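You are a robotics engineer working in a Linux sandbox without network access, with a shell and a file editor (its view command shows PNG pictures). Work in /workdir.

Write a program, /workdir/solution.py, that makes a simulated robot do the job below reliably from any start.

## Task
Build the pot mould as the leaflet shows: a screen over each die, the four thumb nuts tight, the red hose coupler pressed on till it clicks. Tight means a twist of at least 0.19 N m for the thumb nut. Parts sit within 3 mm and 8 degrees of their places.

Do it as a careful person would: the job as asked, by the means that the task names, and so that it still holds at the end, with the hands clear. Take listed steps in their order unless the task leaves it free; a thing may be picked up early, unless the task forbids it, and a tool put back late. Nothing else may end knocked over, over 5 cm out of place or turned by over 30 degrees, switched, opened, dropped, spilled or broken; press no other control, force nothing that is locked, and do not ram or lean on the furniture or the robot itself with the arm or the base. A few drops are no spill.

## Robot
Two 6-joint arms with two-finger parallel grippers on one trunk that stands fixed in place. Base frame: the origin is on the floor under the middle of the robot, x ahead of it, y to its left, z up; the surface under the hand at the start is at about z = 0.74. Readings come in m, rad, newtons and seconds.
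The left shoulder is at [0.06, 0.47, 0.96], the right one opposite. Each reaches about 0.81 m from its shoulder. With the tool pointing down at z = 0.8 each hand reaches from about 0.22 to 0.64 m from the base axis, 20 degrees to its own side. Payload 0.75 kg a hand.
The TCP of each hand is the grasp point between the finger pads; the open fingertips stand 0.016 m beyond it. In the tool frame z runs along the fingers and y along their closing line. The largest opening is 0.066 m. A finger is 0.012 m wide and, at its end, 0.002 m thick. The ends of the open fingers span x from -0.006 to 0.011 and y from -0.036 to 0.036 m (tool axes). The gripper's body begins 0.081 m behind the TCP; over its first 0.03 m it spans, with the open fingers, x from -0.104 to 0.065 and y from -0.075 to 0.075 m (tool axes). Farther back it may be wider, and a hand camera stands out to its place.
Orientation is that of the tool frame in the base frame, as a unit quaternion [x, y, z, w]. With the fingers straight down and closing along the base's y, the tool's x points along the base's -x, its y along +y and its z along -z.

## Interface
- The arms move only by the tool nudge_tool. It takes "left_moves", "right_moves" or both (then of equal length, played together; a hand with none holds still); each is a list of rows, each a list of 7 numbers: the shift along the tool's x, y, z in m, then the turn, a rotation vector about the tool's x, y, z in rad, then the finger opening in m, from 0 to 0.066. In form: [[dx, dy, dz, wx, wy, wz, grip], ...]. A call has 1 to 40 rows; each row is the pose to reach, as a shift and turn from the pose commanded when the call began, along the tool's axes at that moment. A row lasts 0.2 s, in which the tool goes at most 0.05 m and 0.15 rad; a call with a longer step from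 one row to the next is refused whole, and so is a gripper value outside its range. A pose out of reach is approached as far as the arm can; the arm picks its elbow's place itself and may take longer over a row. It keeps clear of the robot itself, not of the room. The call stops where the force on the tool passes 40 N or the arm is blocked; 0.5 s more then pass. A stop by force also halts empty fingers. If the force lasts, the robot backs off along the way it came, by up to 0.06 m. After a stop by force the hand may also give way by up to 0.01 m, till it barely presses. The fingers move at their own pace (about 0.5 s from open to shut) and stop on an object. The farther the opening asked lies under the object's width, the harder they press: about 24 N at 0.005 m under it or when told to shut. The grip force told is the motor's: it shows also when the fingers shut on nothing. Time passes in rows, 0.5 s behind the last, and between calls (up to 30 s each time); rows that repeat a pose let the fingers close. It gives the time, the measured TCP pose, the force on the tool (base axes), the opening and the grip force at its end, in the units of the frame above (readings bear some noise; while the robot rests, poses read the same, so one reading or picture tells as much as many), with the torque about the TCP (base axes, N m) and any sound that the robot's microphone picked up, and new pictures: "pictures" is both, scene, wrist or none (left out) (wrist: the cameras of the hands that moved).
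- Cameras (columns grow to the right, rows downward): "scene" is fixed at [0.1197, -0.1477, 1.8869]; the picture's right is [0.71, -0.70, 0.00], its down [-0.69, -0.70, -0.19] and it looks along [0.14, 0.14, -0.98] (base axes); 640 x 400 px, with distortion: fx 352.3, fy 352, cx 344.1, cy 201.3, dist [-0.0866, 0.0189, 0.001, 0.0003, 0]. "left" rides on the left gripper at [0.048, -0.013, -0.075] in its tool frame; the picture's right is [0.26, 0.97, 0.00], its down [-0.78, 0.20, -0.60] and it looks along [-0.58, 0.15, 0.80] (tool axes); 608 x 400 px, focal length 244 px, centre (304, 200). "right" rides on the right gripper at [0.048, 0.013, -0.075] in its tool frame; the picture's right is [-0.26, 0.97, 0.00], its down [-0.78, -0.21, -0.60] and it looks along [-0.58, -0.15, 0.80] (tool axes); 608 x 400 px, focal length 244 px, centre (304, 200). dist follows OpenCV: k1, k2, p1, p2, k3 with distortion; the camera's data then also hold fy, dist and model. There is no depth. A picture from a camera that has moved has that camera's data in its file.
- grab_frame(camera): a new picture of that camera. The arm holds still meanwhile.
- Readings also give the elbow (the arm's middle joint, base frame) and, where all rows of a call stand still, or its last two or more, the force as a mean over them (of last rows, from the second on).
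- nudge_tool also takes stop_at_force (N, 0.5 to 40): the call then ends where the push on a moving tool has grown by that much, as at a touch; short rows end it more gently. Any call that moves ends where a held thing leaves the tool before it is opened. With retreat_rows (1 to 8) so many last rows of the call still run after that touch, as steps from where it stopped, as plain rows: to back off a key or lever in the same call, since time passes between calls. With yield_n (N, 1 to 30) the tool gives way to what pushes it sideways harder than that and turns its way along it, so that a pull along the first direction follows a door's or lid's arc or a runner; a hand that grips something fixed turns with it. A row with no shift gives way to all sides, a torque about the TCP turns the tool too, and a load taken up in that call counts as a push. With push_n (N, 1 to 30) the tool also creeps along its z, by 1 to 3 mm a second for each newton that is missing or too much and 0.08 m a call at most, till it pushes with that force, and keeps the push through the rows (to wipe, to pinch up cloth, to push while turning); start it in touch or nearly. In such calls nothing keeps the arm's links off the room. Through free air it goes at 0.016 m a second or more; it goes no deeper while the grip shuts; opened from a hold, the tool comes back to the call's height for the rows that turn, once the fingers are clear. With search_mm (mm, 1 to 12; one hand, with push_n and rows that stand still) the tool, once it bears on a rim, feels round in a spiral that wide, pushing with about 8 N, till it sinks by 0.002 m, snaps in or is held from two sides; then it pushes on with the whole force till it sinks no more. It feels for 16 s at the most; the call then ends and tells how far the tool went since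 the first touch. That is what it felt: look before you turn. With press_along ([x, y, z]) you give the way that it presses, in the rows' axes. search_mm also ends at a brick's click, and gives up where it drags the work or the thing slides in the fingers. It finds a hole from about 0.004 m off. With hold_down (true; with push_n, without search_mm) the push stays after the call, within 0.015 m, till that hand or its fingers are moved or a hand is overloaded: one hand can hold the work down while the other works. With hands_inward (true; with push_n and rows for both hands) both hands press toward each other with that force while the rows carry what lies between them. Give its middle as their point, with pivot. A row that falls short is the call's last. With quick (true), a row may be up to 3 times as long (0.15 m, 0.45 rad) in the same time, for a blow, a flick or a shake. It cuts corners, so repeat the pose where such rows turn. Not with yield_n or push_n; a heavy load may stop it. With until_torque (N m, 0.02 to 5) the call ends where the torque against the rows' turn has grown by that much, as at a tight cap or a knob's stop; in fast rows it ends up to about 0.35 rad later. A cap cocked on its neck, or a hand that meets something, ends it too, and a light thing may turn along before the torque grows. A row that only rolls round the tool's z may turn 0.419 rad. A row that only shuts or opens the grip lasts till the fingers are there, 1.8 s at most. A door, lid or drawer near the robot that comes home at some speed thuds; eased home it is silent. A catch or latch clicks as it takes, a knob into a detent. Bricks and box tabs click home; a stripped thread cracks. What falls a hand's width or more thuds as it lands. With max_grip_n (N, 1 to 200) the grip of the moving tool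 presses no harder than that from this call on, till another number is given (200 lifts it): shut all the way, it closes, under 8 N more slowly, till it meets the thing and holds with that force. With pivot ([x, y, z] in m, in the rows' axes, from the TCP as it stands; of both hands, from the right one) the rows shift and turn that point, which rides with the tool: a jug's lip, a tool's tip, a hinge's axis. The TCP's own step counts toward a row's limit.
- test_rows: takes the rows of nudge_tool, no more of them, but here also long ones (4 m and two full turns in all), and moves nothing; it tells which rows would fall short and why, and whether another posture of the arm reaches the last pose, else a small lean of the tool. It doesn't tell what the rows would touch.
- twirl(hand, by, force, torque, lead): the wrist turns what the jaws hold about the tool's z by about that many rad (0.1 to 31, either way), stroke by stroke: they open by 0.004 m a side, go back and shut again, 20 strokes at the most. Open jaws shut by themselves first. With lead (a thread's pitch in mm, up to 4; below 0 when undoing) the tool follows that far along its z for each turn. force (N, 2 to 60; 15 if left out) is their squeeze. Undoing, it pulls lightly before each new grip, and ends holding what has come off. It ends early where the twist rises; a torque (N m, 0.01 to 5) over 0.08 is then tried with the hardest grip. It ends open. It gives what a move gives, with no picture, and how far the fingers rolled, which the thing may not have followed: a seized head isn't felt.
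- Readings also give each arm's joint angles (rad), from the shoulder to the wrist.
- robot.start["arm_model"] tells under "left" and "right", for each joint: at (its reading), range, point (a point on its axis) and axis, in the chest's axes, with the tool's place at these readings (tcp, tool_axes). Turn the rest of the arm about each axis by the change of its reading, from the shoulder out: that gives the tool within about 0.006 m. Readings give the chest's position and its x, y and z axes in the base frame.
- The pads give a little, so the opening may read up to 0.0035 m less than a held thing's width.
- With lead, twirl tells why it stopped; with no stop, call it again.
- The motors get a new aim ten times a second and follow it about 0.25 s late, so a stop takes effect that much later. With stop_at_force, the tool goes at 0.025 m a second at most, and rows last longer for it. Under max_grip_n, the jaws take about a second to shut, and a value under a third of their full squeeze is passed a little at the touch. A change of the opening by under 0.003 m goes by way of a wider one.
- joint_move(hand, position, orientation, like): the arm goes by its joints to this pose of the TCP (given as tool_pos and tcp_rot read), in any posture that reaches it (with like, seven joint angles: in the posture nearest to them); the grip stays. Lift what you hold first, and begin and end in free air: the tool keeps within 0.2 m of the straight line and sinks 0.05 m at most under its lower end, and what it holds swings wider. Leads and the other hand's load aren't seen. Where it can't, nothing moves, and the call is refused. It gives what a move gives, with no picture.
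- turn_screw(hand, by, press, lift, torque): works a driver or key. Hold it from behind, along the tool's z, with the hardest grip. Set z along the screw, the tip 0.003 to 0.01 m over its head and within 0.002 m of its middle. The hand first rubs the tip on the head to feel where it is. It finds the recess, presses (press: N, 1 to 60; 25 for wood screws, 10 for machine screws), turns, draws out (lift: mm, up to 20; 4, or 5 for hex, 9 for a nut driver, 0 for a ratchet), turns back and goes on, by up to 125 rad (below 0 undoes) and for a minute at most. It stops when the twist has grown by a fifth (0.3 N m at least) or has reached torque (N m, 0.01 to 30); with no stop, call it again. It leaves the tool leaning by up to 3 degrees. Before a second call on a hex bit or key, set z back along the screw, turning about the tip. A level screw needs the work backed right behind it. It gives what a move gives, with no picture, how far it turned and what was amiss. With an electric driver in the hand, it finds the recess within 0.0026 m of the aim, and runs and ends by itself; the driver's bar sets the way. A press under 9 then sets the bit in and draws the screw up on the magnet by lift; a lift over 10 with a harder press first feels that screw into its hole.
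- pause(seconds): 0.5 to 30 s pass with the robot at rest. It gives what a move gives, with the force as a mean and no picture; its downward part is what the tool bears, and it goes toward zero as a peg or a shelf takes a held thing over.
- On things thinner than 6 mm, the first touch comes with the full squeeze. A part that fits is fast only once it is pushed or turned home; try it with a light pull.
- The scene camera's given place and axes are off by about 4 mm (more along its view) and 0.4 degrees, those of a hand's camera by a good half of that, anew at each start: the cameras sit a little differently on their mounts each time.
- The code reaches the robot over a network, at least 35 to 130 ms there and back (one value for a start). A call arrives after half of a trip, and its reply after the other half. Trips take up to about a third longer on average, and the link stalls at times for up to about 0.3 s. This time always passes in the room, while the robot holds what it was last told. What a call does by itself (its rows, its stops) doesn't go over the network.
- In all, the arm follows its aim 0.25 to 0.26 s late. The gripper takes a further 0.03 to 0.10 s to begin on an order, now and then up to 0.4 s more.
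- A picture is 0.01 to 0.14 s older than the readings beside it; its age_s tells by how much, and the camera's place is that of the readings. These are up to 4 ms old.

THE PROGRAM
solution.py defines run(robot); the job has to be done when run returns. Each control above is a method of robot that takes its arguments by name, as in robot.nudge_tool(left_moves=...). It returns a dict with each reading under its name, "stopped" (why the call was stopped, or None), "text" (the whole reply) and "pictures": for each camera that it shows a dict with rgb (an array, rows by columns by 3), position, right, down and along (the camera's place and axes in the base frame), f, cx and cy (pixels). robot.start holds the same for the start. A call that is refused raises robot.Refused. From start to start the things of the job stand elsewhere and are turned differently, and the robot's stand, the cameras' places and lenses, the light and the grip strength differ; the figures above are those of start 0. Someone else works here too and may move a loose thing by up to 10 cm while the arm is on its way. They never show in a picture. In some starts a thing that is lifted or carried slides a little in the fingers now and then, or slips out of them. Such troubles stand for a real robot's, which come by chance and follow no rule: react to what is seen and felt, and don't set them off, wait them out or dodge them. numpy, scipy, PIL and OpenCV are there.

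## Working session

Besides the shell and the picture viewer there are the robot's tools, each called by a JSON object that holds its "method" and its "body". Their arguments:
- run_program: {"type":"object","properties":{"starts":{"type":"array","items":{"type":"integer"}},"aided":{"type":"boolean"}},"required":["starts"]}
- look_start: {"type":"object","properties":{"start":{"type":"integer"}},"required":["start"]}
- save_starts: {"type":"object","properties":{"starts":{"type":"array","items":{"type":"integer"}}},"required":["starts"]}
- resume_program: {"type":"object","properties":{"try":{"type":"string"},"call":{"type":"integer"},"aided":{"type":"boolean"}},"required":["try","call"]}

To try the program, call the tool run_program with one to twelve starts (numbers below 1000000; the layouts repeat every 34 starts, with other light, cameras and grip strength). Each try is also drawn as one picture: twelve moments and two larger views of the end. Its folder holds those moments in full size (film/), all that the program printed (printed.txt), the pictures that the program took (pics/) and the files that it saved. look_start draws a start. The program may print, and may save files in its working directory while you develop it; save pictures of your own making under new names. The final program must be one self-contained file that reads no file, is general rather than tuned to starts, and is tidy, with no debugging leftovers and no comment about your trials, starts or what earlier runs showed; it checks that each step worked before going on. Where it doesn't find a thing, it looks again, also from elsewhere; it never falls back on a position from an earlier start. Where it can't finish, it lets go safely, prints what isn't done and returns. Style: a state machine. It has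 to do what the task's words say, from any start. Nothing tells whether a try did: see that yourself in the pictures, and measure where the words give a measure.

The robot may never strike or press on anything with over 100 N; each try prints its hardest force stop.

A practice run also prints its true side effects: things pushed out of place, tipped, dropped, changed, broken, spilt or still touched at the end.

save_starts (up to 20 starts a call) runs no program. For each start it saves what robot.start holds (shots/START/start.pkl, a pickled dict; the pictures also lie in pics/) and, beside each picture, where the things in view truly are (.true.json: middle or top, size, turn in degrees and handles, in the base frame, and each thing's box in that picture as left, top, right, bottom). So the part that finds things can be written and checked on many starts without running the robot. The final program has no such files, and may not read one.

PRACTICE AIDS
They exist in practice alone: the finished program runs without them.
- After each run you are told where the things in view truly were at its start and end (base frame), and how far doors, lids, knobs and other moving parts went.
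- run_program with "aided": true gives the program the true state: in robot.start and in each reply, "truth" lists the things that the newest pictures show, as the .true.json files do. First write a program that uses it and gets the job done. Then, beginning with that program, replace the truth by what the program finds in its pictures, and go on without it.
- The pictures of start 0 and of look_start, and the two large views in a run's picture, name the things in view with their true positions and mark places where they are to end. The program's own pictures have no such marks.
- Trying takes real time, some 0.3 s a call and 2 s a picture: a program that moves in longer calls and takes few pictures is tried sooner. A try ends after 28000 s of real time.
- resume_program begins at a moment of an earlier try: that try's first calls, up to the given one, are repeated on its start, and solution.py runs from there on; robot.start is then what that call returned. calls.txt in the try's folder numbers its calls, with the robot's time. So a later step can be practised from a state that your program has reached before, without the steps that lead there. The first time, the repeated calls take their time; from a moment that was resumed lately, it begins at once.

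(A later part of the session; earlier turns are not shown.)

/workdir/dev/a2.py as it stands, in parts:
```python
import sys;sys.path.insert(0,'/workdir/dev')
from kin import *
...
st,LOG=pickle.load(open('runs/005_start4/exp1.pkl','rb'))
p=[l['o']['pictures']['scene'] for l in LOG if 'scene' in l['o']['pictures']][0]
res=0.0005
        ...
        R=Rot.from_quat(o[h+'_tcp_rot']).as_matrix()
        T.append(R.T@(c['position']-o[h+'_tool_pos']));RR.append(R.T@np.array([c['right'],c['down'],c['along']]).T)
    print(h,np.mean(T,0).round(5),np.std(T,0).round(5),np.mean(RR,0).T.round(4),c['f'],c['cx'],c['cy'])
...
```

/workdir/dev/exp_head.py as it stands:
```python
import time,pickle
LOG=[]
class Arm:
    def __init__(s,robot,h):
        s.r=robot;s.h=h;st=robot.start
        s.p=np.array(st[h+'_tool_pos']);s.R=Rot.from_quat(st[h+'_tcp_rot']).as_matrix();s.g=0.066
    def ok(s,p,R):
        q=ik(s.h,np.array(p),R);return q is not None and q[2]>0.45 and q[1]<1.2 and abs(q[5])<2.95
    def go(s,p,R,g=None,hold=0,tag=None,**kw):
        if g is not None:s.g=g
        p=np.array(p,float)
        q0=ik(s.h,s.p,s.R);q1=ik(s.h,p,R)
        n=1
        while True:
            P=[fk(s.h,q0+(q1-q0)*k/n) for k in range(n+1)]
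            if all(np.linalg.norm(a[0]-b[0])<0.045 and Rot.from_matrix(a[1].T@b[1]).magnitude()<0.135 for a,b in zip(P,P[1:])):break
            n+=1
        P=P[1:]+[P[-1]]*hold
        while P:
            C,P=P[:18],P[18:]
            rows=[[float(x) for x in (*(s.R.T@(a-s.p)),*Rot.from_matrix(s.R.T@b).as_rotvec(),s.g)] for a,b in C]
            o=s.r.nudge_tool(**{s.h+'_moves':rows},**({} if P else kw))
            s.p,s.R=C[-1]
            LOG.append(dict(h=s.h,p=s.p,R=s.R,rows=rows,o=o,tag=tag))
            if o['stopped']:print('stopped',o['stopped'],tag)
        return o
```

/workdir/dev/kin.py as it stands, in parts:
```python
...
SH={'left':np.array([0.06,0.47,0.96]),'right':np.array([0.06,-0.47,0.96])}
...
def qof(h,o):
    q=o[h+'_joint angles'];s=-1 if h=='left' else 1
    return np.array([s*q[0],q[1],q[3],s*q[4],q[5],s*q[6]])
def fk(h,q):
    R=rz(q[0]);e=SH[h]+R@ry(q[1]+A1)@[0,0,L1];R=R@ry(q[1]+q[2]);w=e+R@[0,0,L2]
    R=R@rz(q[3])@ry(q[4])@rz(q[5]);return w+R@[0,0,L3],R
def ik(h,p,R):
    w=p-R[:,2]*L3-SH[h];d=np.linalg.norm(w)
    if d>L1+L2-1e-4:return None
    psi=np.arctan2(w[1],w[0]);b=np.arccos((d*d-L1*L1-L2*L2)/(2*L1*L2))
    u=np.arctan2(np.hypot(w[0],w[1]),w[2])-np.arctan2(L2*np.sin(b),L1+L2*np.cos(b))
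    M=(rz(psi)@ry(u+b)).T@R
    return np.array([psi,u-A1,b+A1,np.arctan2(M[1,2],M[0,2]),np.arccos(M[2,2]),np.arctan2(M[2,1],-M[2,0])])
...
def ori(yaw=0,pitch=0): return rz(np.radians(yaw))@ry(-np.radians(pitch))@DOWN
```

View /workdir/tmp/a.png

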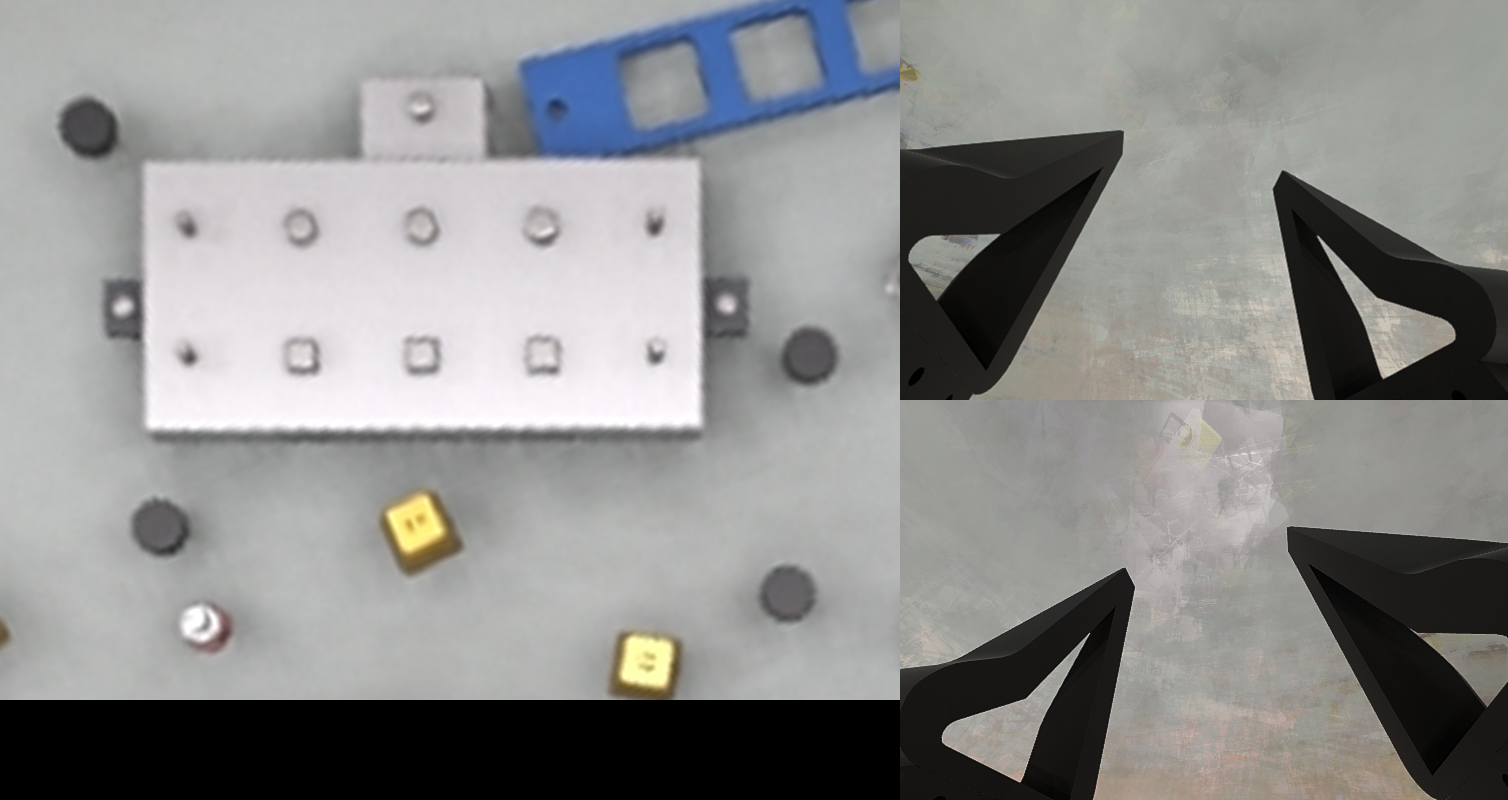

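```bash
cd /workdir; mkdir -p src; cat > src/10_geom.py <<'E'
# ---------------------------------------------------------------------------------------------
# Poses
# ---------------------------------------------------------------------------------------------

def rot_y(a):
    c, s = np.cos(a), np.sin(a)
    return np.array([[c, 0, s], [0, 1, 0], [-s, 0, c]])


def rot_z(a):
    c, s = np.cos(a), np.sin(a)
    return np.array([[c, -s, 0], [s, c, 0], [0, 0, 1]])


def rot_of(vector):
    return cv2.Rodrigues(np.asarray(vector, float))[0]


def vec_of(rot):
    return Rotation.from_matrix(rot).as_rotvec()


def pose(place=(0, 0, 0), rot=None):
    out = np.eye(4)
    out[:3, 3] = place
    if rot is not None:
        out[:3, :3] = rot
    return out


def inverse(frame):
    return pose(-frame[:3, :3].T @ frame[:3, 3], frame[:3, :3].T)


def apply(frame, points):
    return np.asarray(points) @ frame[:3, :3].T + frame[:3, 3]


def nudged(frame, step):
    """The frame shifted and turned by a 6-vector along its own axes."""
    return frame @ pose(step[:3], rot_of(step[3:]))


def between(first, second):
    """The 6-vector that nudges the first frame into the second."""
    delta = inverse(first) @ second
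    return np.r_[delta[:3, 3], vec_of(delta[:3, :3])]


def shifted(frame, x=0.0, y=0.0, z=0.0):
    return pose((x, y, z)) @ frame


def yaw_of(frame):
    return np.arctan2(frame[1, 0] - frame[0, 1], frame[0, 0] + frame[1, 1])


def lean_of(frame):
    return np.arccos(np.clip(frame[2, 2], -1, 1))


def wrap(angle, period=2 * np.pi):
    return (angle + period / 2) % period - period / 2


def norm(vector):
    return float(np.linalg.norm(vector))


# ---------------------------------------------------------------------------------------------
# Shapes: convex solids whose edges are matched against pictures
# ---------------------------------------------------------------------------------------------

def disc(radius, x=0.0, y=0.0, sides=24):
    a = (np.arange(sides) + 0.5) * 2 * np.pi / sides
    return np.c_[x + radius * np.cos(a), y + radius * np.sin(a)]


def box(half_x, half_y, corner=0.0, x=0.0, y=0.0):
    points = []
    for k, (sx, sy) in enumerate(((1, 1), (-1, 1), (-1, -1), (1, -1))):
        for a in (np.linspace(0, 1, 3 if corner else 1) + k) * np.pi / 2:
            points.append((x + sx * (half_x - corner) + corner * np.cos(a),
                           y + sy * (half_y - corner) + corner * np.sin(a)))
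    return np.array(points)


class Solid:
    """A frustum between two outlines, with optional through holes. Arguments are in mm."""

    def __init__(self, z0, z1, bottom, top=None, holes=(), step=1.5):
        top = bottom if top is None else top
        self.samples = []
        lower, upper, normals = self.add_wall(z0, z1, bottom, top, step)
        for hole in holes:
            self.add_wall(z0, z1, hole[::-1], hole[::-1], step)
        self.samples = np.vstack(self.samples)
        self.corners = np.vstack([lower, upper])
        self.normals = np.vstack([normals, UP, -UP])
        self.offsets = np.r_[(normals * lower).sum(1), z1 * MM, -z0 * MM]
        self.middle = self.corners.mean(0)
        self.radius = np.linalg.norm(self.corners - self.middle, axis=1).max()
        self.holes = []
        for hole in holes:
            side = np.roll(hole, -1, 0) - hole
            out = np.c_[side[:, 1], -side[:, 0]] / np.linalg.norm(side, axis=1)[:, None]
            self.holes.append((out, (out * hole).sum(1) * MM))

    def add_wall(self, z0, z1, bottom, top, step):
        """Sample a wall's edges as rows of: point, tangent, both face normals, length, sharpness."""
        lower = np.c_[bottom, np.full(len(bottom), z0)] * MM
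        upper = np.c_[top, np.full(len(top), z1)] * MM
        normals = np.cross(np.roll(lower, -1, 0) - lower, upper - lower)
        normals /= np.linalg.norm(normals, axis=1)[:, None]
        for i, normal in enumerate(normals):
            j = (i + 1) % len(lower)
            for a, b, other in ((lower[i], lower[j], -UP), (upper[i], upper[j], UP),
                                (lower[i], upper[i], normals[i - 1])):
                length = norm(b - a)
                count = max(1, round(length / (step * MM)))
                points = a + np.outer((np.arange(count) + 0.5) / count, b - a)
                rest = np.r_[(b - a) / length, normal, other, length / count, normal @ other < 0.5]
                self.samples.append(np.c_[points, np.tile(rest, (count, 1))])
        return lower, upper, normals

    def hides(self, eye, points):
        """Which of the points this solid hides from the eye."""
        rays = points - eye
        to_middle = self.middle - eye
        along = rays @ to_middle / np.linalg.norm(rays, axis=1)
        near = np.flatnonzero(to_middle @ to_middle - along ** 2 < self.radius ** 2)
        hidden = np.zeros(len(points), bool)
        if len(near):
            rate = rays[near] @ self.normals.T + 1e-12
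            t = (self.offsets - 0.2 * MM - self.normals @ eye) / rate
            enter = np.where(rate < 0, t, 0).max(1)
            leave = np.where(rate > 0, t, 1).min(1).clip(max=1)
            hit = enter < leave
            for out, offsets in self.holes:
                through = [((eye[:2] + rays[near, :2] * s[:, None]) @ out.T < offsets + 0.2 * MM).all(1)
                           for s in (enter, leave)]
                hit &= ~(through[0] & through[1])
            hidden[near] = hit
        return hidden


class Shape:
    """A rigid set of solids; its origin is the middle of its foot."""

    def __init__(self, *solids):
        self.solids = solids
        self.samples = np.vstack([s.samples for s in solids])
        self.corners = np.vstack([s.corners for s in solids])

    def hides(self, eye, points):
        return np.any([s.hides(eye, points) for s in self.solids], axis=0)

    def edges(self, eye):
        """The samples that show as edges from the eye, and which of them are outlines."""
        sight = eye - self.samples[:, :3]
        first = (sight * self.samples[:, 6:9]).sum(1) > 0
        second = (sight * self.samples[:, 9:12]).sum(1) > 0
        outline = first != second
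        keep = np.flatnonzero(outline | (first & (self.samples[:, 13] > 0)))
        keep = keep[~self.hides(eye, self.samples[keep, :3])]
        return self.samples[keep], outline[keep]


E
cat > src/00_head.py <<'E'
import cv2
import numpy as np
from scipy.spatial.transform import Rotation

MM = 0.001
DEG = np.pi / 180
UP = np.array([0.0, 0.0, 1.0])
TABLE = 0.74


E
cat > dev/fit0.py <<'E'
import sys,pickle;sys.path.insert(0,'/workdir/dev')
exec(open('/workdir/src/00_head.py').read());exec(open('/workdir/src/10_geom.py').read())
from kin import qof,fk,ik,SH
np.set_printoptions(linewidth=200,suppress=True,precision=2)
G=dict(px=68,py=140,ph=30,row=32,pitch=60,sy=117,pr=8,ps=8,pegh=10,sr=4,sh=22,bx=108,by=30,bh=24,nx=94,nr=6,nh=12,tx=14,ty=160,th=5,
 rd0=18.5,rd1=13.5,dh=34,sd0=17,sd1=12,sdc=3, fr=25,fh=1.5,rs0=20.5,rs1=15,sch=36.5,fs=24.5,fc=4,ss0=19,ss1=14,ssc=4,
 bl=129,bw=28.5,bt=10,hr=21.5,hs=20.5,hc=4,hh=5,nur=13.2,nub=8.5,nuz=14,nuh=28,c0=10.5,cz0=16,c1=9,cz1=32,c2=5,cz2=52)
def shapes(G,only=None):
    g=type('g',(),G);S={}
    B={'plate':lambda:Shape(Solid(0,g.ph,box(g.px,g.py),step=3),Solid(0,g.bh,box((g.bx-g.px)/2+1,g.by,0,(g.bx+g.px)/2-1),step=3),Solid(g.bh,g.bh+g.nh,disc(g.nr,g.nx,0,16)),
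       *[Solid(g.ph,g.ph+g.pegh,disc(g.pr,g.row,k*g.pitch)) for k in(-1,0,1)],*[Solid(g.ph,g.ph+g.pegh,box(g.ps,g.ps,0,-g.row,k*g.pitch)) for k in(-1,0,1)],
       *[Solid(g.ph,g.ph+g.sh,disc(g.sr,a*g.row,b*g.sy,16)) for a in(1,-1) for b in (1,-1)],Solid(0,g.th,box(g.tx,g.ty),step=2)),
    'round die':lambda:Shape(Solid(0,g.dh,disc(g.rd0,sides=40),disc(g.rd1,sides=40))),
    'square die':lambda:Shape(Solid(0,g.dh,box(g.sd0,g.sd0,g.sdc),box(g.sd1,g.sd1,g.sdc))),
    'round screen':lambda:Shape(Solid(0,g.fh,disc(g.fr,sides=40)),Solid(g.fh,g.sch,disc(g.rs0,sides=40),disc(g.rs1,sides=40))),
    'square screen':lambda:Shape(Solid(0,g.fh,box(g.fs,g.fs,g.fc)),Solid(g.fh,g.sch,box(g.ss0,g.ss0,g.ssc),box(g.ss1,g.ss1,g.ssc))),
    'round-hole clamp bar':lambda:Shape(Solid(0,g.bt,box(g.bl,g.bw),holes=[disc(g.hr,k*g.pitch,sides=40) for k in(-1,0,1)]+[disc(g.hh,k*g.sy,0,16) for k in(-1,1)],step=2.5)),
    'square-hole clamp bar':lambda:Shape(Solid(0,g.bt,box(g.bl,g.bw),holes=[box(g.hs,g.hs,g.hc,k*g.pitch) for k in(-1,0,1)]+[disc(g.hh,k*g.sy,0,16) for k in(-1,1)],step=2.5)),
    'thumb nut':lambda:Shape(Solid(0,g.nuz,disc(g.nub)),Solid(g.nuz,g.nuh,disc(g.nur))),
    'coupler':lambda:Shape(Solid(0,g.cz0,disc(g.c0)),Solid(g.cz0,g.cz1,disc(g.c1)),Solid(g.cz1,g.cz2,disc(g.c2,sides=16)))}
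    return {k:f() for k,f in B.items() if only is None or k in only}
class Pic:
    def __init__(s,c,mask):
        s.T=pose(c['position'],Rotation.from_matrix(np.array([c['right'],c['down'],c['along']]).T).as_matrix());s.f=c['f'];s.c=np.array([c['cx'],c['cy']])-0.5;s.rgb=c['rgb'];s.mask=mask
        I=np.log(s.rgb.astype(np.float32)+25);I=cv2.GaussianBlur(I,(0,0),0.8)
        I=I@np.array([[1/3,1/3,1/3],[.7,0,-.7],[.5,-1,.5]],np.float32).T
        s.gx=cv2.Sobel(I,cv2.CV_32F,1,0,scale=1/8).astype(np.float16);s.gy=cv2.Sobel(I,cv2.CV_32F,0,1,scale=1/8).astype(np.float16)
    def proj(s,P): return P[:,:2]/P[:,2:]*s.f+s.c
    def prof(s,u,n,d):
        m=(u[:,None]+n[:,None]*d[None,:,None]).astype(np.float32)
        return s.at(m,n)
    def at(s,m,n):
        gx=cv2.remap(s.gx.astype(np.float32),m,None,cv2.INTER_LINEAR);gy=cv2.remap(s.gy.astype(np.float32),m,None,cv2.INTER_LINEAR)
        n=n.astype(np.float32)
        a=np.linalg.norm(gx*n[:,0,None,None]+gy*n[:,1,None,None],axis=2);b=np.linalg.norm(gx*n[:,1,None,None]-gy*n[:,0,None,None],axis=2)
        return np.maximum(a-b,0)
def collect(pic,T,objs,S,far=0.45):
    out=[]
    for i,(k,O) in enumerate(objs):
        M=inverse(T)@O
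        if k!='plate' and (M[2,3]<0.02 or norm(M[:3,3])>far):continue
        e,ol=S[k].edges(apply(inverse(O),T[:3,3]));P=apply(M,e[:,:3]);ok=P[:,2]>0.02;e,P,ol=e[ok],P[ok],ol[ok]
        u=pic.proj(P);ok=(u>4).all(1)&(u<[603,395]).all(1);e,P,u,ol=e[ok],P[ok],u[ok],ol[ok]
        ok=~pic.mask[u[:,1].round().astype(int),u[:,0].round().astype(int)]
        if not ok.any():continue
        W=apply(O,e[:,:3])
        for j,(k2,O2) in enumerate(objs):
            if j!=i and norm(O2[:3,3]-O[:3,3])<0.3:I=inverse(O2);ok&=~S[k2].hides(apply(I,T[:3,3]),apply(I,W))
        t=(pic.proj(P+1e-5*e[:,3:6]@M[:3,:3].T)-u)/1e-5;L=np.linalg.norm(t,axis=1)
        n=np.c_[t[:,1],-t[:,0]]/L[:,None]
        out.append(np.c_[W,n,np.minimum(L*e[:,12]/3,1)*np.where(ol,1,0.4),np.full(len(W),i),e[:,:3]][ok])
    return np.vstack(out)
def measure(pic,u,n,r):
    d=np.arange(-r-1,r+1.01,.5);p=pic.prof(u,n,d)
    pk=(p[:,1:-1]>=p[:,:-2])&(p[:,1:-1]>p[:,2:])
    sc=pk*p[:,1:-1]/(p[:,1:-1]+0.02)*np.exp(-.5*(d[1:-1]/(r*.7))**2)
    j=sc.argmax(1)+1;i=np.arange(len(u));jm=np.maximum(j-2,0);jp=np.minimum(j+2,len(d)-1);a,b,c=p[i,jm],p[i,j],p[i,jp]
    off=d[j]+np.clip(.5*(a-c)/np.minimum(a-2*b+c,-1e-6),-.5,.5)
    return off,(sc.max(1)>0)*b*b/(b*b+0.012**2)
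def jac(pic,P,n):
    g=np.c_[n,-(n*P[:,:2]).sum(1)/P[:,2]]*(pic.f/P[:,2:]);return g,-np.c_[g,np.cross(P,g)]
def refine(pic,T,E,rs,T0,sig):
    for r in rs:
        P=apply(inverse(T),E[:,:3]);u=pic.proj(P);n=E[:,3:5];d,w=measure(pic,u,n,r);g,J=jac(pic,P,n)
        x=np.zeros(6);x0=between(T0,T)
        for it in range(5):
            ww=w*E[:,5]/(1+((d-J@x)/(r*.3))**2)**2
            H=J.T@(J*ww[:,None])/(r*.6)**2+np.diag(sig**-2);x=np.linalg.solve(H,J.T@(ww*d)/(r*.6)**2-x0/sig**2)
        T=nudged(T,x)
    return T,(w*E[:,5]*np.exp(-.5*((d-J@x)/.8)**2)).sum()/E[:,5].sum()
def coarse(pic,T,E,R=30):
    best=[];E=E[::max(1,len(E)//350)]
    sh=np.stack(np.meshgrid(np.arange(-R,R+1,2),np.arange(-R,R+1,2)),-1).reshape(-1,2)
    for roll in np.arange(-5,5.1,1.25)*DEG:
        T1=nudged(T,np.r_[0,0,0,0,0,roll]);u=pic.proj(apply(inverse(T1),E[:,:3]));v=(u-pic.c)/pic.f
        m=u[:,None]+sh[None]+v[:,None]*(v@sh.T)[...,None]
        p=pic.at(m.astype(np.float32),E[:,3:5]);sc=(E[:,5]@(p/(p+.02))).reshape(R+1,R+1);sc=cv2.GaussianBlur(sc,(0,0),1).ravel()
        j=sc.argmax();best.append((sc[j],nudged(T1,np.r_[0,0,0,sh[j,1]/pic.f,-sh[j,0]/pic.f,0])))
    return [b[1] for b in sorted(best,key=lambda b:-b[0])[:4]]
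def draw(pic,T,E,sc=2):
    im=cv2.resize(pic.rgb[:,:,::-1],None,fx=sc,fy=sc,interpolation=cv2.INTER_CUBIC)
    for u in (pic.proj(apply(inverse(T),E[:,:3]))+.5)*sc-.5:
        x,y=int(round(u[0])),int(round(u[1]))
        if 0<=x<im.shape[1] and 0<=y<im.shape[0]:im[y,x]=(0,0,255)
    return im
def load(f):
    st,LOG=pickle.load(open(f,'rb'));V=[]
    for h in SH:
        L=[l for l in LOG if h in l['o']['pictures']]
        if not L:continue
        m=np.percentile(np.array([l['o']['pictures'][h]['rgb'][...,1] for l in L]),70,axis=0)<85
        m=cv2.dilate(m.astype(np.uint8),np.ones((9,9)))>0
        for l in L:p=Pic(l['o']['pictures'][h],m);p.h=h;p.l=l;V.append(p)
    th={}
    for o in [st]+[l['o'] for l in LOG]:
        for t in o.get('truth',[]):th[(t['name'],tuple(t['centre']))]=t
    return V,[(t['name'],pose([*t['centre'][:2],TABLE],rot_z(t['yaw']*DEG))) for t in th.values()]
E
cat > dev/a3.py <<'E'
from fit0 import *
V,objs=load('runs/005_start4/exp1.pkl');print([(k,O[:2,3]) for k,O in objs[14:]])
objs=[(k if k in shapes(G) else 'coupler',O) for k,O in objs]
objs=[('plate',pose([.503,-.0615,TABLE]))]+objs
S=shapes(G);sig=np.array([.006]*3+[.07]*3);res=[];ims=[]
for pic in V:
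    E=collect(pic,pic.T,objs,S)
    c=[refine(pic,T,E,[10,8,6,5,4,3],pic.T,sig) for T in coarse(pic,pic.T,E)]
    T=max(c,key=lambda c:c[1])[0];E=collect(pic,T,objs,S);T,q=refine(pic,T,E,[5,4,3,3,2,2],pic.T,sig)
    x=between(pic.T,T);res.append(T)
    if len(res)%4==0:print(pic.h,'%.2f'%q,pic.T[:3,:3]@x[:3]*1e3,pic.T[:3,:3]@x[3:]/DEG)
    ims.append(draw(pic,T,E,1.5))
pickle.dump((objs,res),open('tmp/fit1.pkl','wb'))
cv2.imwrite('tmp/a.png',np.vstack([np.hstack([ims[1],ims[8]]),np.hstack([ims[33],ims[41]])]))
E
time python3 dev/a3.py
```

```text
[('thumb nut', array([0.38, 0.06])), ('thumb nut', array([0.58, 0.1 ]))]
left 0.41 [ 7.22 11.97  0.73] [-0.57  0.55 -2.35]
left 0.52 [ 9.77 13.86 -0.75] [-0.64  0.73 -2.95]
left 0.45 [12.33  9.33 12.5 ] [ 1.14  1.62 -2.35]
left 0.44 [ 6.74  6.56 -1.88] [-0.02 -0.79 -2.33]
left 0.47 [ 8.12 11.76 -0.08] [ 0.72  0.59 -2.16]
left 0.42 [ 4.33  7.32 -3.02] [-0.52 -0.03 -1.89]
left 0.47 [ 2.71 11.91 -0.84] [-0.35 -0.21 -2.8 ]
right 0.40 [9.98 1.25 2.12] [-0.04 -0.82  0.85]
right 0.49 [12.72  4.12 -1.3 ] [-0.75  1.1   0.76]
right 0.46 [12.85  2.88  1.55] [-1.75  0.39  0.48]
right 0.54 [11.8   8.9   1.94] [-2.88  1.74 -0.75]
right 0.50 [ 8.1  -6.15  1.37] [-1.66  1.54  0.33]
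right 0.43 [ 6.53  4.89 -2.85] [-2.39 -0.27 -0.57]
right 0.42 [ 5.64 -4.06 -1.45] [-1.01  1.52  0.68]
right 0.42 [10.34 -4.5   5.35] [-0.87  1.92  0.84]
real	0m37.662s
user	0m36.820s
sys	0m1.902s
```

View /workdir/tmp/a.png

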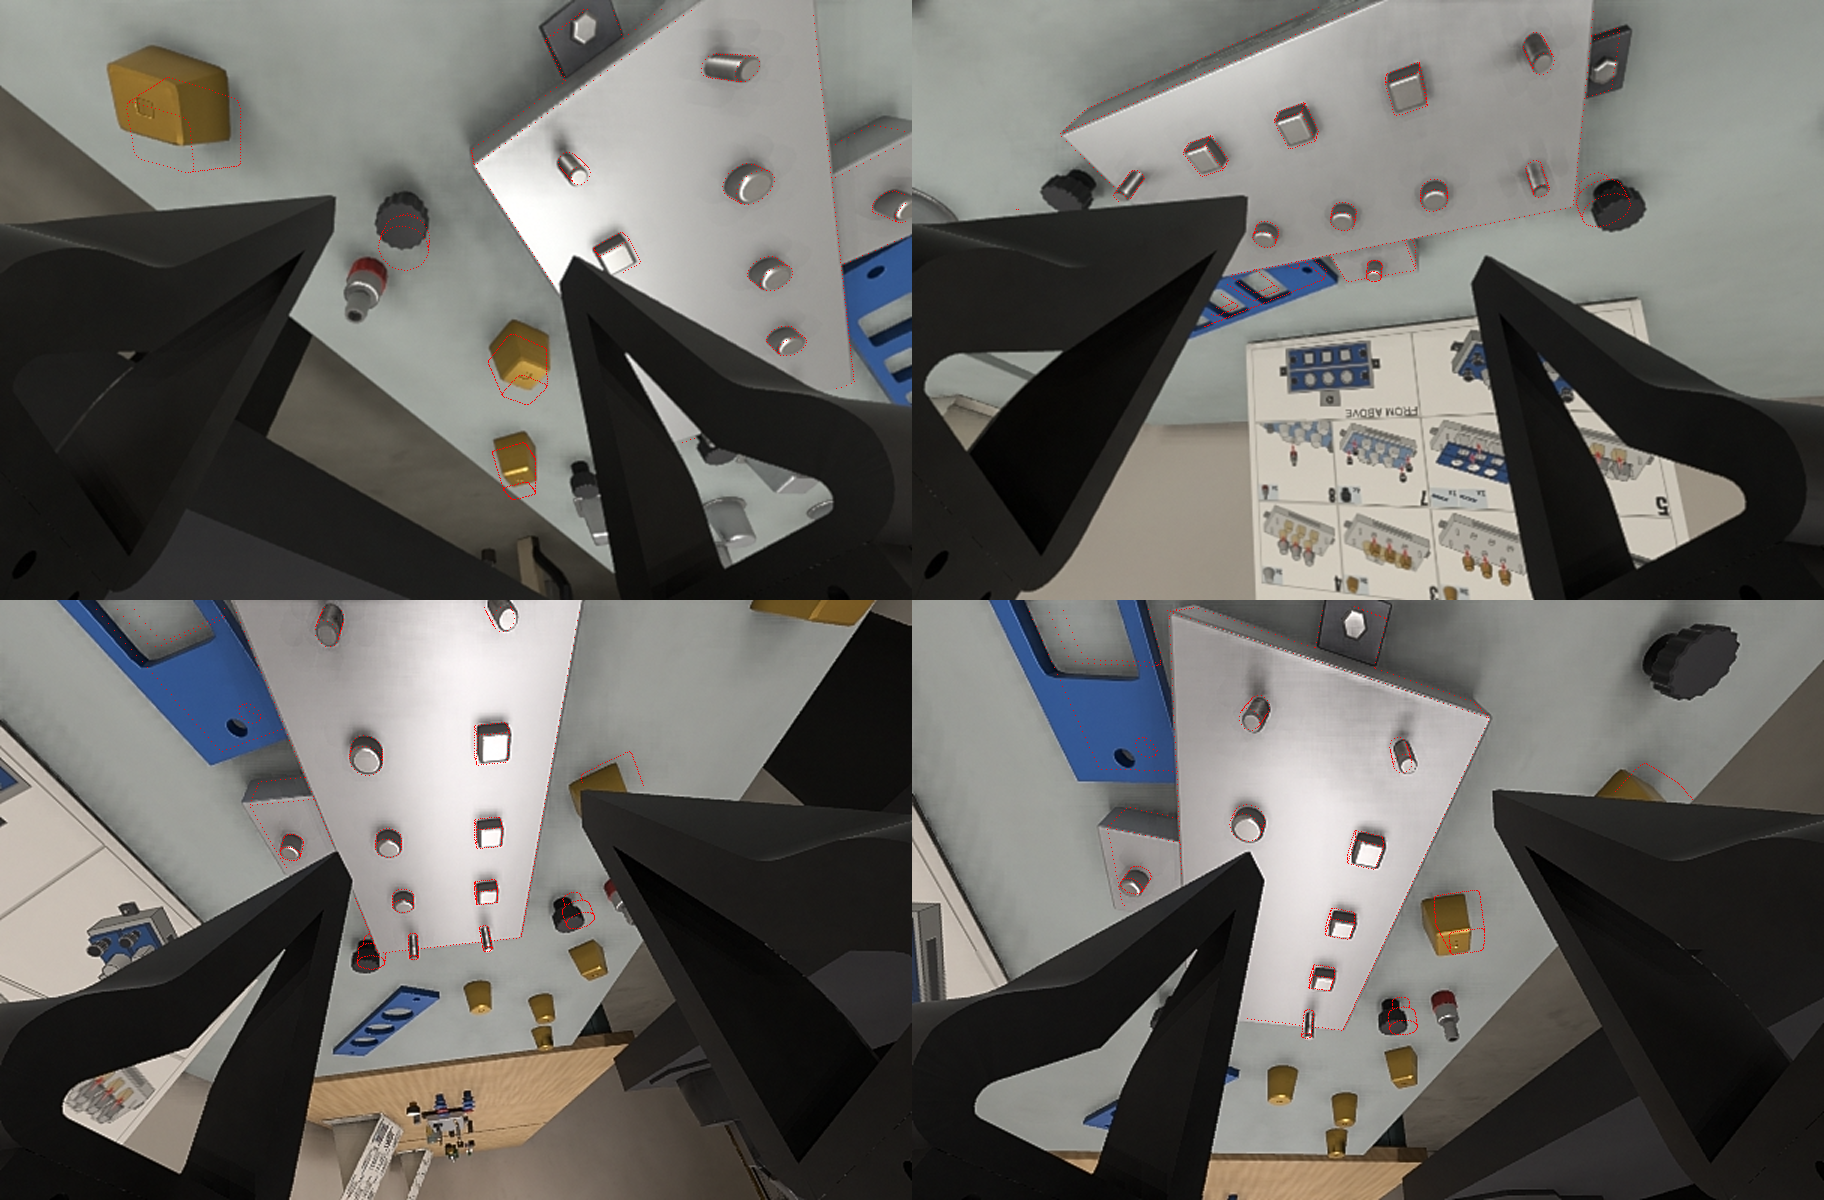

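```bash
cd /workdir; cat dev/kin.py dev/exp_head.py > solution.py; cat >> solution.py <<'E'
def run(robot):
    rng=np.random.default_rng(1)
    L=Arm(robot,'left');R=Arm(robot,'right')
    park={'left':[0.25,0.55,1.05],'right':[0.25,-0.55,1.05]}
    L.go(park['left'],ori(0));R.go(park['right'],ori(0),pictures='scene')
    T={'left':[(.345,.45),(.464,.236),(.614,.325),(.332,.167),(.327,.042),(.35,.05)],'right':[(.644,-.455),(.443,-.439),(.511,-.337),(.328,-.343),(.621,-.25),(.46,-.26)]}
    for A,sg in((L,1),(R,-1)):
      for c in T[A.h]:
        C=np.array([*c,.755]);n=0
        while n<5:
            p=C+rng.uniform([-.06,-.06,.07],[.06,.06,.1])
            head=np.degrees(np.arctan2(p[1]-0.47*sg,p[0]-.06))
            yaw=head+rng.uniform(-150,150);Rr=ori(yaw,rng.uniform(-15,35))
            if not A.ok(p,Rr):continue
            cam=p+Rr@[.048,-.013*sg,-.075];al=Rr@[-.3,.1*sg,.95];v=C-cam
            if v@al/np.linalg.norm(v)<0.95:continue
            A.go(p,Rr,hold=1,tag='part',pictures='wrist');n+=1
      A.go(park[A.h],ori(0))
    pickle.dump((robot.start,LOG),open('exp1.pkl','wb'));LOG.clear()
    for A,p in((L,[.5,.5,.85]),(R,[.58,-.6,.85])):
        A.go(p,ori(0))
        for g in(.066,.05,.035,.02,.01,0,.066):
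            A.go(p,ori(0),g,hold=3,pictures='wrist')
    pickle.dump((robot.start,LOG),open('fingers.pkl','wb'));LOG.clear()
    A=L
    for mode in range(4):
      E=[]
      for i in range(10):
        p=np.array([.5,.1,.86])+rng.uniform(-.015,.015,3);Rr=ori(-40+rng.uniform(-5,5),15)
        q=ik('left',p,Rr);a=np.array([1,-1,1,1,1,1.])*.001
        seq=[[0,0],[0,25,-22,19,-16,13,-10,0],[0,18,18,-14,-14,11,11,-9,-9,0],[0,-30,-30,-20,-10,0,0]][mode]
        P=[fk('left',q+k*a) for k in seq]
        rows=[[float(x) for x in (*(A.R.T@(u-A.p)),*Rot.from_matrix(A.R.T@b).as_rotvec(),A.g)] for u,b in P]
        try:o=robot.nudge_tool(left_moves=rows)
        except robot.Refused as e:print(e);continue
        A.p,A.R=p,Rr;E.append((qof('left',o)-q)*1e3)
      print(mode,np.mean(E,0).round(1),np.std(E,0).round(1))
E
```

```text
(no output)
```

{"method": "run_program", "body": {"starts": [4], "aided": true}}

```text
start 4: the program ran to its end; ended at 276 s after 143 calls; force stops 0; side effects: none; picture: runs/006_start4/film.png
truly, at the start (base frame, m): round die middle [0.345, 0.45, 0.757], turned -120.0 degrees; round screen middle [0.644, -0.455, 0.758], turned 52.0 degrees; round die middle [0.464, 0.236, 0.757], turned 81.0 degrees; round screen middle [0.443, -0.439, 0.758], turned -84.0 degrees; round die middle [0.368, 0.305, 0.757], turned 53.0 degrees; round screen middle [0.55, -0.52, 0.758], turned -34.0 degrees; round-hole clamp bar middle [0.614, 0.325, 0.745], turned -126.0 degrees; square die middle [0.332, 0.167, 0.757], turned -143.0 degrees; square screen middle [0.511, -0.337, 0.758], turned 141.0 degrees; square die middle [0.38, -0.066, 0.757], turned 26.0 degrees; square screen middle [0.328, -0.343, 0.758], turned -16.0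 degrees; square die middle [0.311, -0.181, 0.757], turned 81.0 degrees; square screen middle [0.399, -0.558, 0.758], turned 147.0 degrees; square-hole clamp bar middle [0.621, -0.25, 0.745], turned 104.0 degrees; thumb nut middle [0.38, 0.064, 0.754], turned -154.0 degrees; thumb nut middle [0.582, 0.098, 0.754], turned 119.0 degrees
truly, at the end (base frame, m): round die middle [0.345, 0.45, 0.757], turned -120.0 degrees; round screen middle [0.644, -0.455, 0.758], turned 52.0 degrees; round die middle [0.464, 0.236, 0.757], turned 81.0 degrees; round screen middle [0.443, -0.439, 0.758], turned -84.0 degrees; round die middle [0.368, 0.305, 0.757], turned 53.0 degrees; round screen middle [0.55, -0.52, 0.758], turned -34.0 degrees; round-hole clamp bar middle [0.614, 0.325, 0.745], turned -126.0 degrees; square die middle [0.332, 0.167, 0.757], turned -143.0 degrees; square screen middle [0.511, -0.337, 0.758], turned 141.0 degrees; square die middle [0.38, -0.066, 0.757], turned 26.0 degrees; square screen middle [0.328, -0.343, 0.758], turned -16.0 degrees; square die middle [0.311, -0.181, 0.757], turned 81.0 degrees; square screen middle [0.399, -0.558, 0.758], turned 147.0 degrees; square-hole clamp bar middle [0.621, -0.25, 0.745], turned 104.0 degrees; thumb nut middle [0.38, 0.064, 0.754], turned -154.0 degrees; thumb nut middle [0.582, 0.098, 0.754], turned 119.0 degrees
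ice.
  return _methods._mean(a, axis=axis, dtype=dtype,
  ret = ret.dtype.type(ret / rcount)
  ret = _var(a, axis=axis, dtype=dtype, out=out, ddof=ddof,
  arrmean = um.true_divide(arrmean, div, out=arrmean,
  ret = ret.dtype.type(ret / rcount)
0 nan nan
row 1 steps farther than a row can; nothing moved
row 1 steps farther than a row can; nothing moved
row 1 steps farther than a row can; nothing moved
row 1 steps farther than a row can; nothing moved
row 1 steps farther than a row can; nothing moved
row 1 steps farther than a row can; nothing moved
row 1 steps farther than a row can; nothing moved
row 1 steps farther than a row can; nothing moved
row 1 steps farther than a row can; nothing moved
row 1 steps farther than a row can; nothing moved
1 nan nan
row 1 steps farther than a row can; nothing moved
row 1 steps farther than a row can; nothing moved
row 1 steps farther than a row can; nothing moved
row 1 steps farther than a row can; nothing moved
row 1 steps farther than a row can; nothing moved
row 1 steps farther than a row can; nothing moved
row 1 steps farther than a row can; nothing moved
row 1 steps farther than a row can; nothing moved
row 1 steps farther than a row can; nothing moved
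row 1 steps farther than a row can; nothing moved
2 nan nan
row 1 steps farther than a row can; nothing moved
row 1 steps farther than a row can; nothing moved
row 1 steps farther than a row can; nothing moved
row 1 steps farther than a row can; nothing moved
row 1 steps farther than a row can; nothing moved
row 1 steps farther than a row can; nothing moved
row 1 steps farther than a row can; nothing moved
row 1 steps farther than a row can; nothing moved
row 1 steps farther than a row can; nothing moved
row 1 steps farther than a row can; nothing moved
3 nan nan
```

```bash
cd /workdir; cat > dev/a4.py <<'E'
from fit0 import *
V,objs=load('runs/005_start4/exp1.pkl');V2,_=load('runs/006_start4/exp1.pkl')
for p in V2:p.mask=[v.mask for v in V if v.h==p.h][0]
V+=V2
for p in V:p.l['o']['pictures']=None
objs=[('plate',pose([.494,-.066,TABLE]))]+objs+[('thumb nut',pose([.4635,-.2585,TABLE])),('thumb nut',pose([.3445,-.248,TABLE])),('coupler',pose([.324,.040,TABLE]))]
O0=[O for k,O in objs];osig=[np.array([.005,.005,.01])]+[np.array([.0003,.0003,.005])]*16+[np.array([.005,.005,.01])]*3
G.update(pr=7.2,ps=7.2)
S=shapes(G);sig=np.array([.006]*3+[.07]*3)
for pic in V:
    E=collect(pic,pic.T,objs,S)
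    c=[refine(pic,T,E,[10,8,6,5,4,3],pic.T,sig) for T in coarse(pic,pic.T,E)]
    T=max(c,key=lambda c:c[1])[0];E=collect(pic,T,objs,S);pic.X,pic.q=refine(pic,T,E,[5,4,3],pic.T,sig)
keys=list(G);G0=dict(G);nk=len(keys);N=nk+3*len(objs)
gs=np.array([.3 if k in('bl','bw','dh','nuh','bt','fr','fs','sch') else 4 for k in keys])
from scipy.spatial import cKDTree
for r in [6,6,5,5,4,4,3,3,2.5,2.5,2,2,2]:
    S=shapes(G);D={k:np.zeros((len(S[k].samples),3,nk),np.float32) for k in S};tr={k:cKDTree(S[k].samples[:,:3]) for k in S}
    for j,key in enumerate(keys):
        S2=shapes({**G,key:G[key]+1e-5})
        for k in S:
            if S2[k].samples.shape==S[k].samples.shape:D[k][:,:,j]=(S2[k].samples[:,:3]-S[k].samples[:,:3])/1e-5
            else:D[k][:,:,j]=(shapes({**G,key:G[key]-1e-5},[k])[k].samples[:,:3]-S[k].samples[:,:3])/-1e-5
    H=np.diag(np.r_[gs,np.concatenate(osig)]**-2.);b=-H@np.r_[[G[k]-G0[k] for k in keys],np.concatenate([[*(O[:2,3]-o[:2,3]),wrap(yaw_of(O)-yaw_of(o))] for (k,O),o in zip(objs,O0)])]
    back=[]
    for pic in V:
        E=collect(pic,pic.X,objs,S);pic.X,pic.q=refine(pic,pic.X,E,[r],pic.T,sig);T=pic.X
        P=apply(inverse(T),E[:,:3]);n=E[:,3:5];d,w=measure(pic,pic.proj(P),n,r);g,J=jac(pic,P,n);gw=g@T[:3,:3].T
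        B=np.zeros((len(E),N))
        for i in np.unique(E[:,6]).astype(int):
            m=E[:,6]==i;k,O=objs[i];idx=tr[k].query(E[m,7:10])[1]
            B[m,:nk]=np.einsum('ni,nij->nj',gw[m]@O[:3,:3],D[k][idx]);B[m,nk+3*i:nk+3*i+2]=gw[m,:2];B[m,nk+3*i+2]=np.cross(E[m,:3]-O[:3,3],gw[m])[:,2]*('square' in k or 'bar' in k or k=='plate')
        ww=w*E[:,5]/(1+(d/(r*.5))**2)**2/(r*.6)**2*(pic.q>.25)
        A=np.linalg.inv(J.T@(J*ww[:,None])+np.diag(sig**-2));C=J.T@(B*ww[:,None]);a=J.T@(ww*d)-between(pic.T,T)/sig**2
        H+=B.T@(B*ww[:,None])-C.T@A@C;b+=B.T@(ww*d)-C.T@A@a;back.append((A,C,a))
    x=np.linalg.solve(H,b)
    for pic,(A,C,a) in zip(V,back):pic.X=nudged(pic.X,A@(a-C@x))
    for j,k in enumerate(keys):G[k]=max(G[k]+x[j],0.3)
    objs=[(k,pose(O[:3,3]+[*x[nk+3*i:nk+3*i+2],0],rot_z(x[nk+3*i+2])@O[:3,:3])) for i,(k,O) in enumerate(objs)]
    print(r,np.percentile([p.q for p in V],[0,10,50,90]),flush=True)
print({k:round(float(v),2) for k,v in G.items()})
print(objs[0][1][:3,3]*1e3,yaw_of(objs[0][1])/DEG,[((O[:2,3]-o[:2,3])*1e3).round(1).tolist() for (k,O),o in zip(objs,O0)])
pickle.dump((G,objs,[(p.h,p.T,p.X,p.q,p.l) for p in V]),open('tmp/fit2.pkl','wb'))
S=shapes(G);ims=[]
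for i in [60,62,70,72,75,77,80,82,84,86,90,92,96,100,103,106,111,116]:
    p=V[i];ims.append(draw(p,p.X,collect(p,p.X,objs,S),2.5)[80:480,560:960])
cv2.imwrite('tmp/a.png',np.vstack([np.hstack(ims[i:i+6]) for i in(0,6,12)]))
E
time python3 dev/a4.py
```

```text
6 [0.36 0.46 0.55 0.66]
6 [0.49 0.52 0.63 0.74]
5 [0.52 0.56 0.68 0.83]
5 [0.54 0.61 0.71 0.84]
4 [0.59 0.67 0.74 0.85]
4 [0.61 0.69 0.76 0.87]
3 [0.62 0.7  0.76 0.87]
3 [0.62 0.7  0.77 0.87]
2.5 [0.62 0.7  0.77 0.88]
2.5 [0.61 0.7  0.77 0.88]
2 [0.61 0.71 0.78 0.87]
2 [0.61 0.71 0.78 0.88]
2 [0.61 0.7  0.78 0.88]
{'px': 67.06, 'py': 139.23, 'ph': 31.13, 'row': 32.0, 'pitch': 59.99, 'sy': 115.98, 'pr': 7.88, 'ps': 7.7, 'pegh': 9.88, 'sr': 4.03, 'sh': 21.87, 'bx': 111.65, 'by': 31.56, 'bh': 23.16, 'nx': 94.12, 'nr': 5.97, 'nh': 11.7, 'tx': 13.76, 'ty': 163.87, 'th': 7.37, 'rd0': 18.68, 'rd1': 13.99, 'dh': 32.52, 'sd0': 16.68, 'sd1': 12.6, 'sdc': 2.58, 'fr': 26.1, 'fh': 1.75, 'rs0': 21.37, 'rs1': 16.06, 'sch': 36.85, 'fs': 24.51, 'fc': 4.43, 'ss0': 19.17, 'ss1': 14.39, 'ssc': 1.97, 'bl': 128.89, 'bw': 28.35, 'bt': 9.09, 'hr': 22.96, 'hs': 20.68, 'hc': 4.33, 'hh': 4.64, 'nur': 13.63, 'nub': 8.54, 'nuz': 14.82, 'nuh': 26.87, 'c0': 10.0, 'cz0': 14.14, 'c1': 8.56, 'cz1': 31.74, 'c2': 3.2, 'cz2': 54.55}
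[494.94 -70.12 740.  ] 0.01836968862991264 [[0.9, -4.1], [0.2, 0.4], [0.0, -0.1], [0.1, -0.4], [0.4, 0.6], [-0.3, 0.2], [-0.4, 0.1], [0.1, 0.3], [-0.4, -0.4], [-0.2, 0.3], [0.1, -0.4], [-0.4, 0.1], [-0.1, -0.1], [-0.1, -0.2], [0.1, 0.1], [0.4, -0.4], [-0.5, 0.1], [1.9, -5.8], [1.4, -4.5], [1.7, -0.9]]
real	2m54.075s
user	3m46.349s
sys	0m3.794s
```

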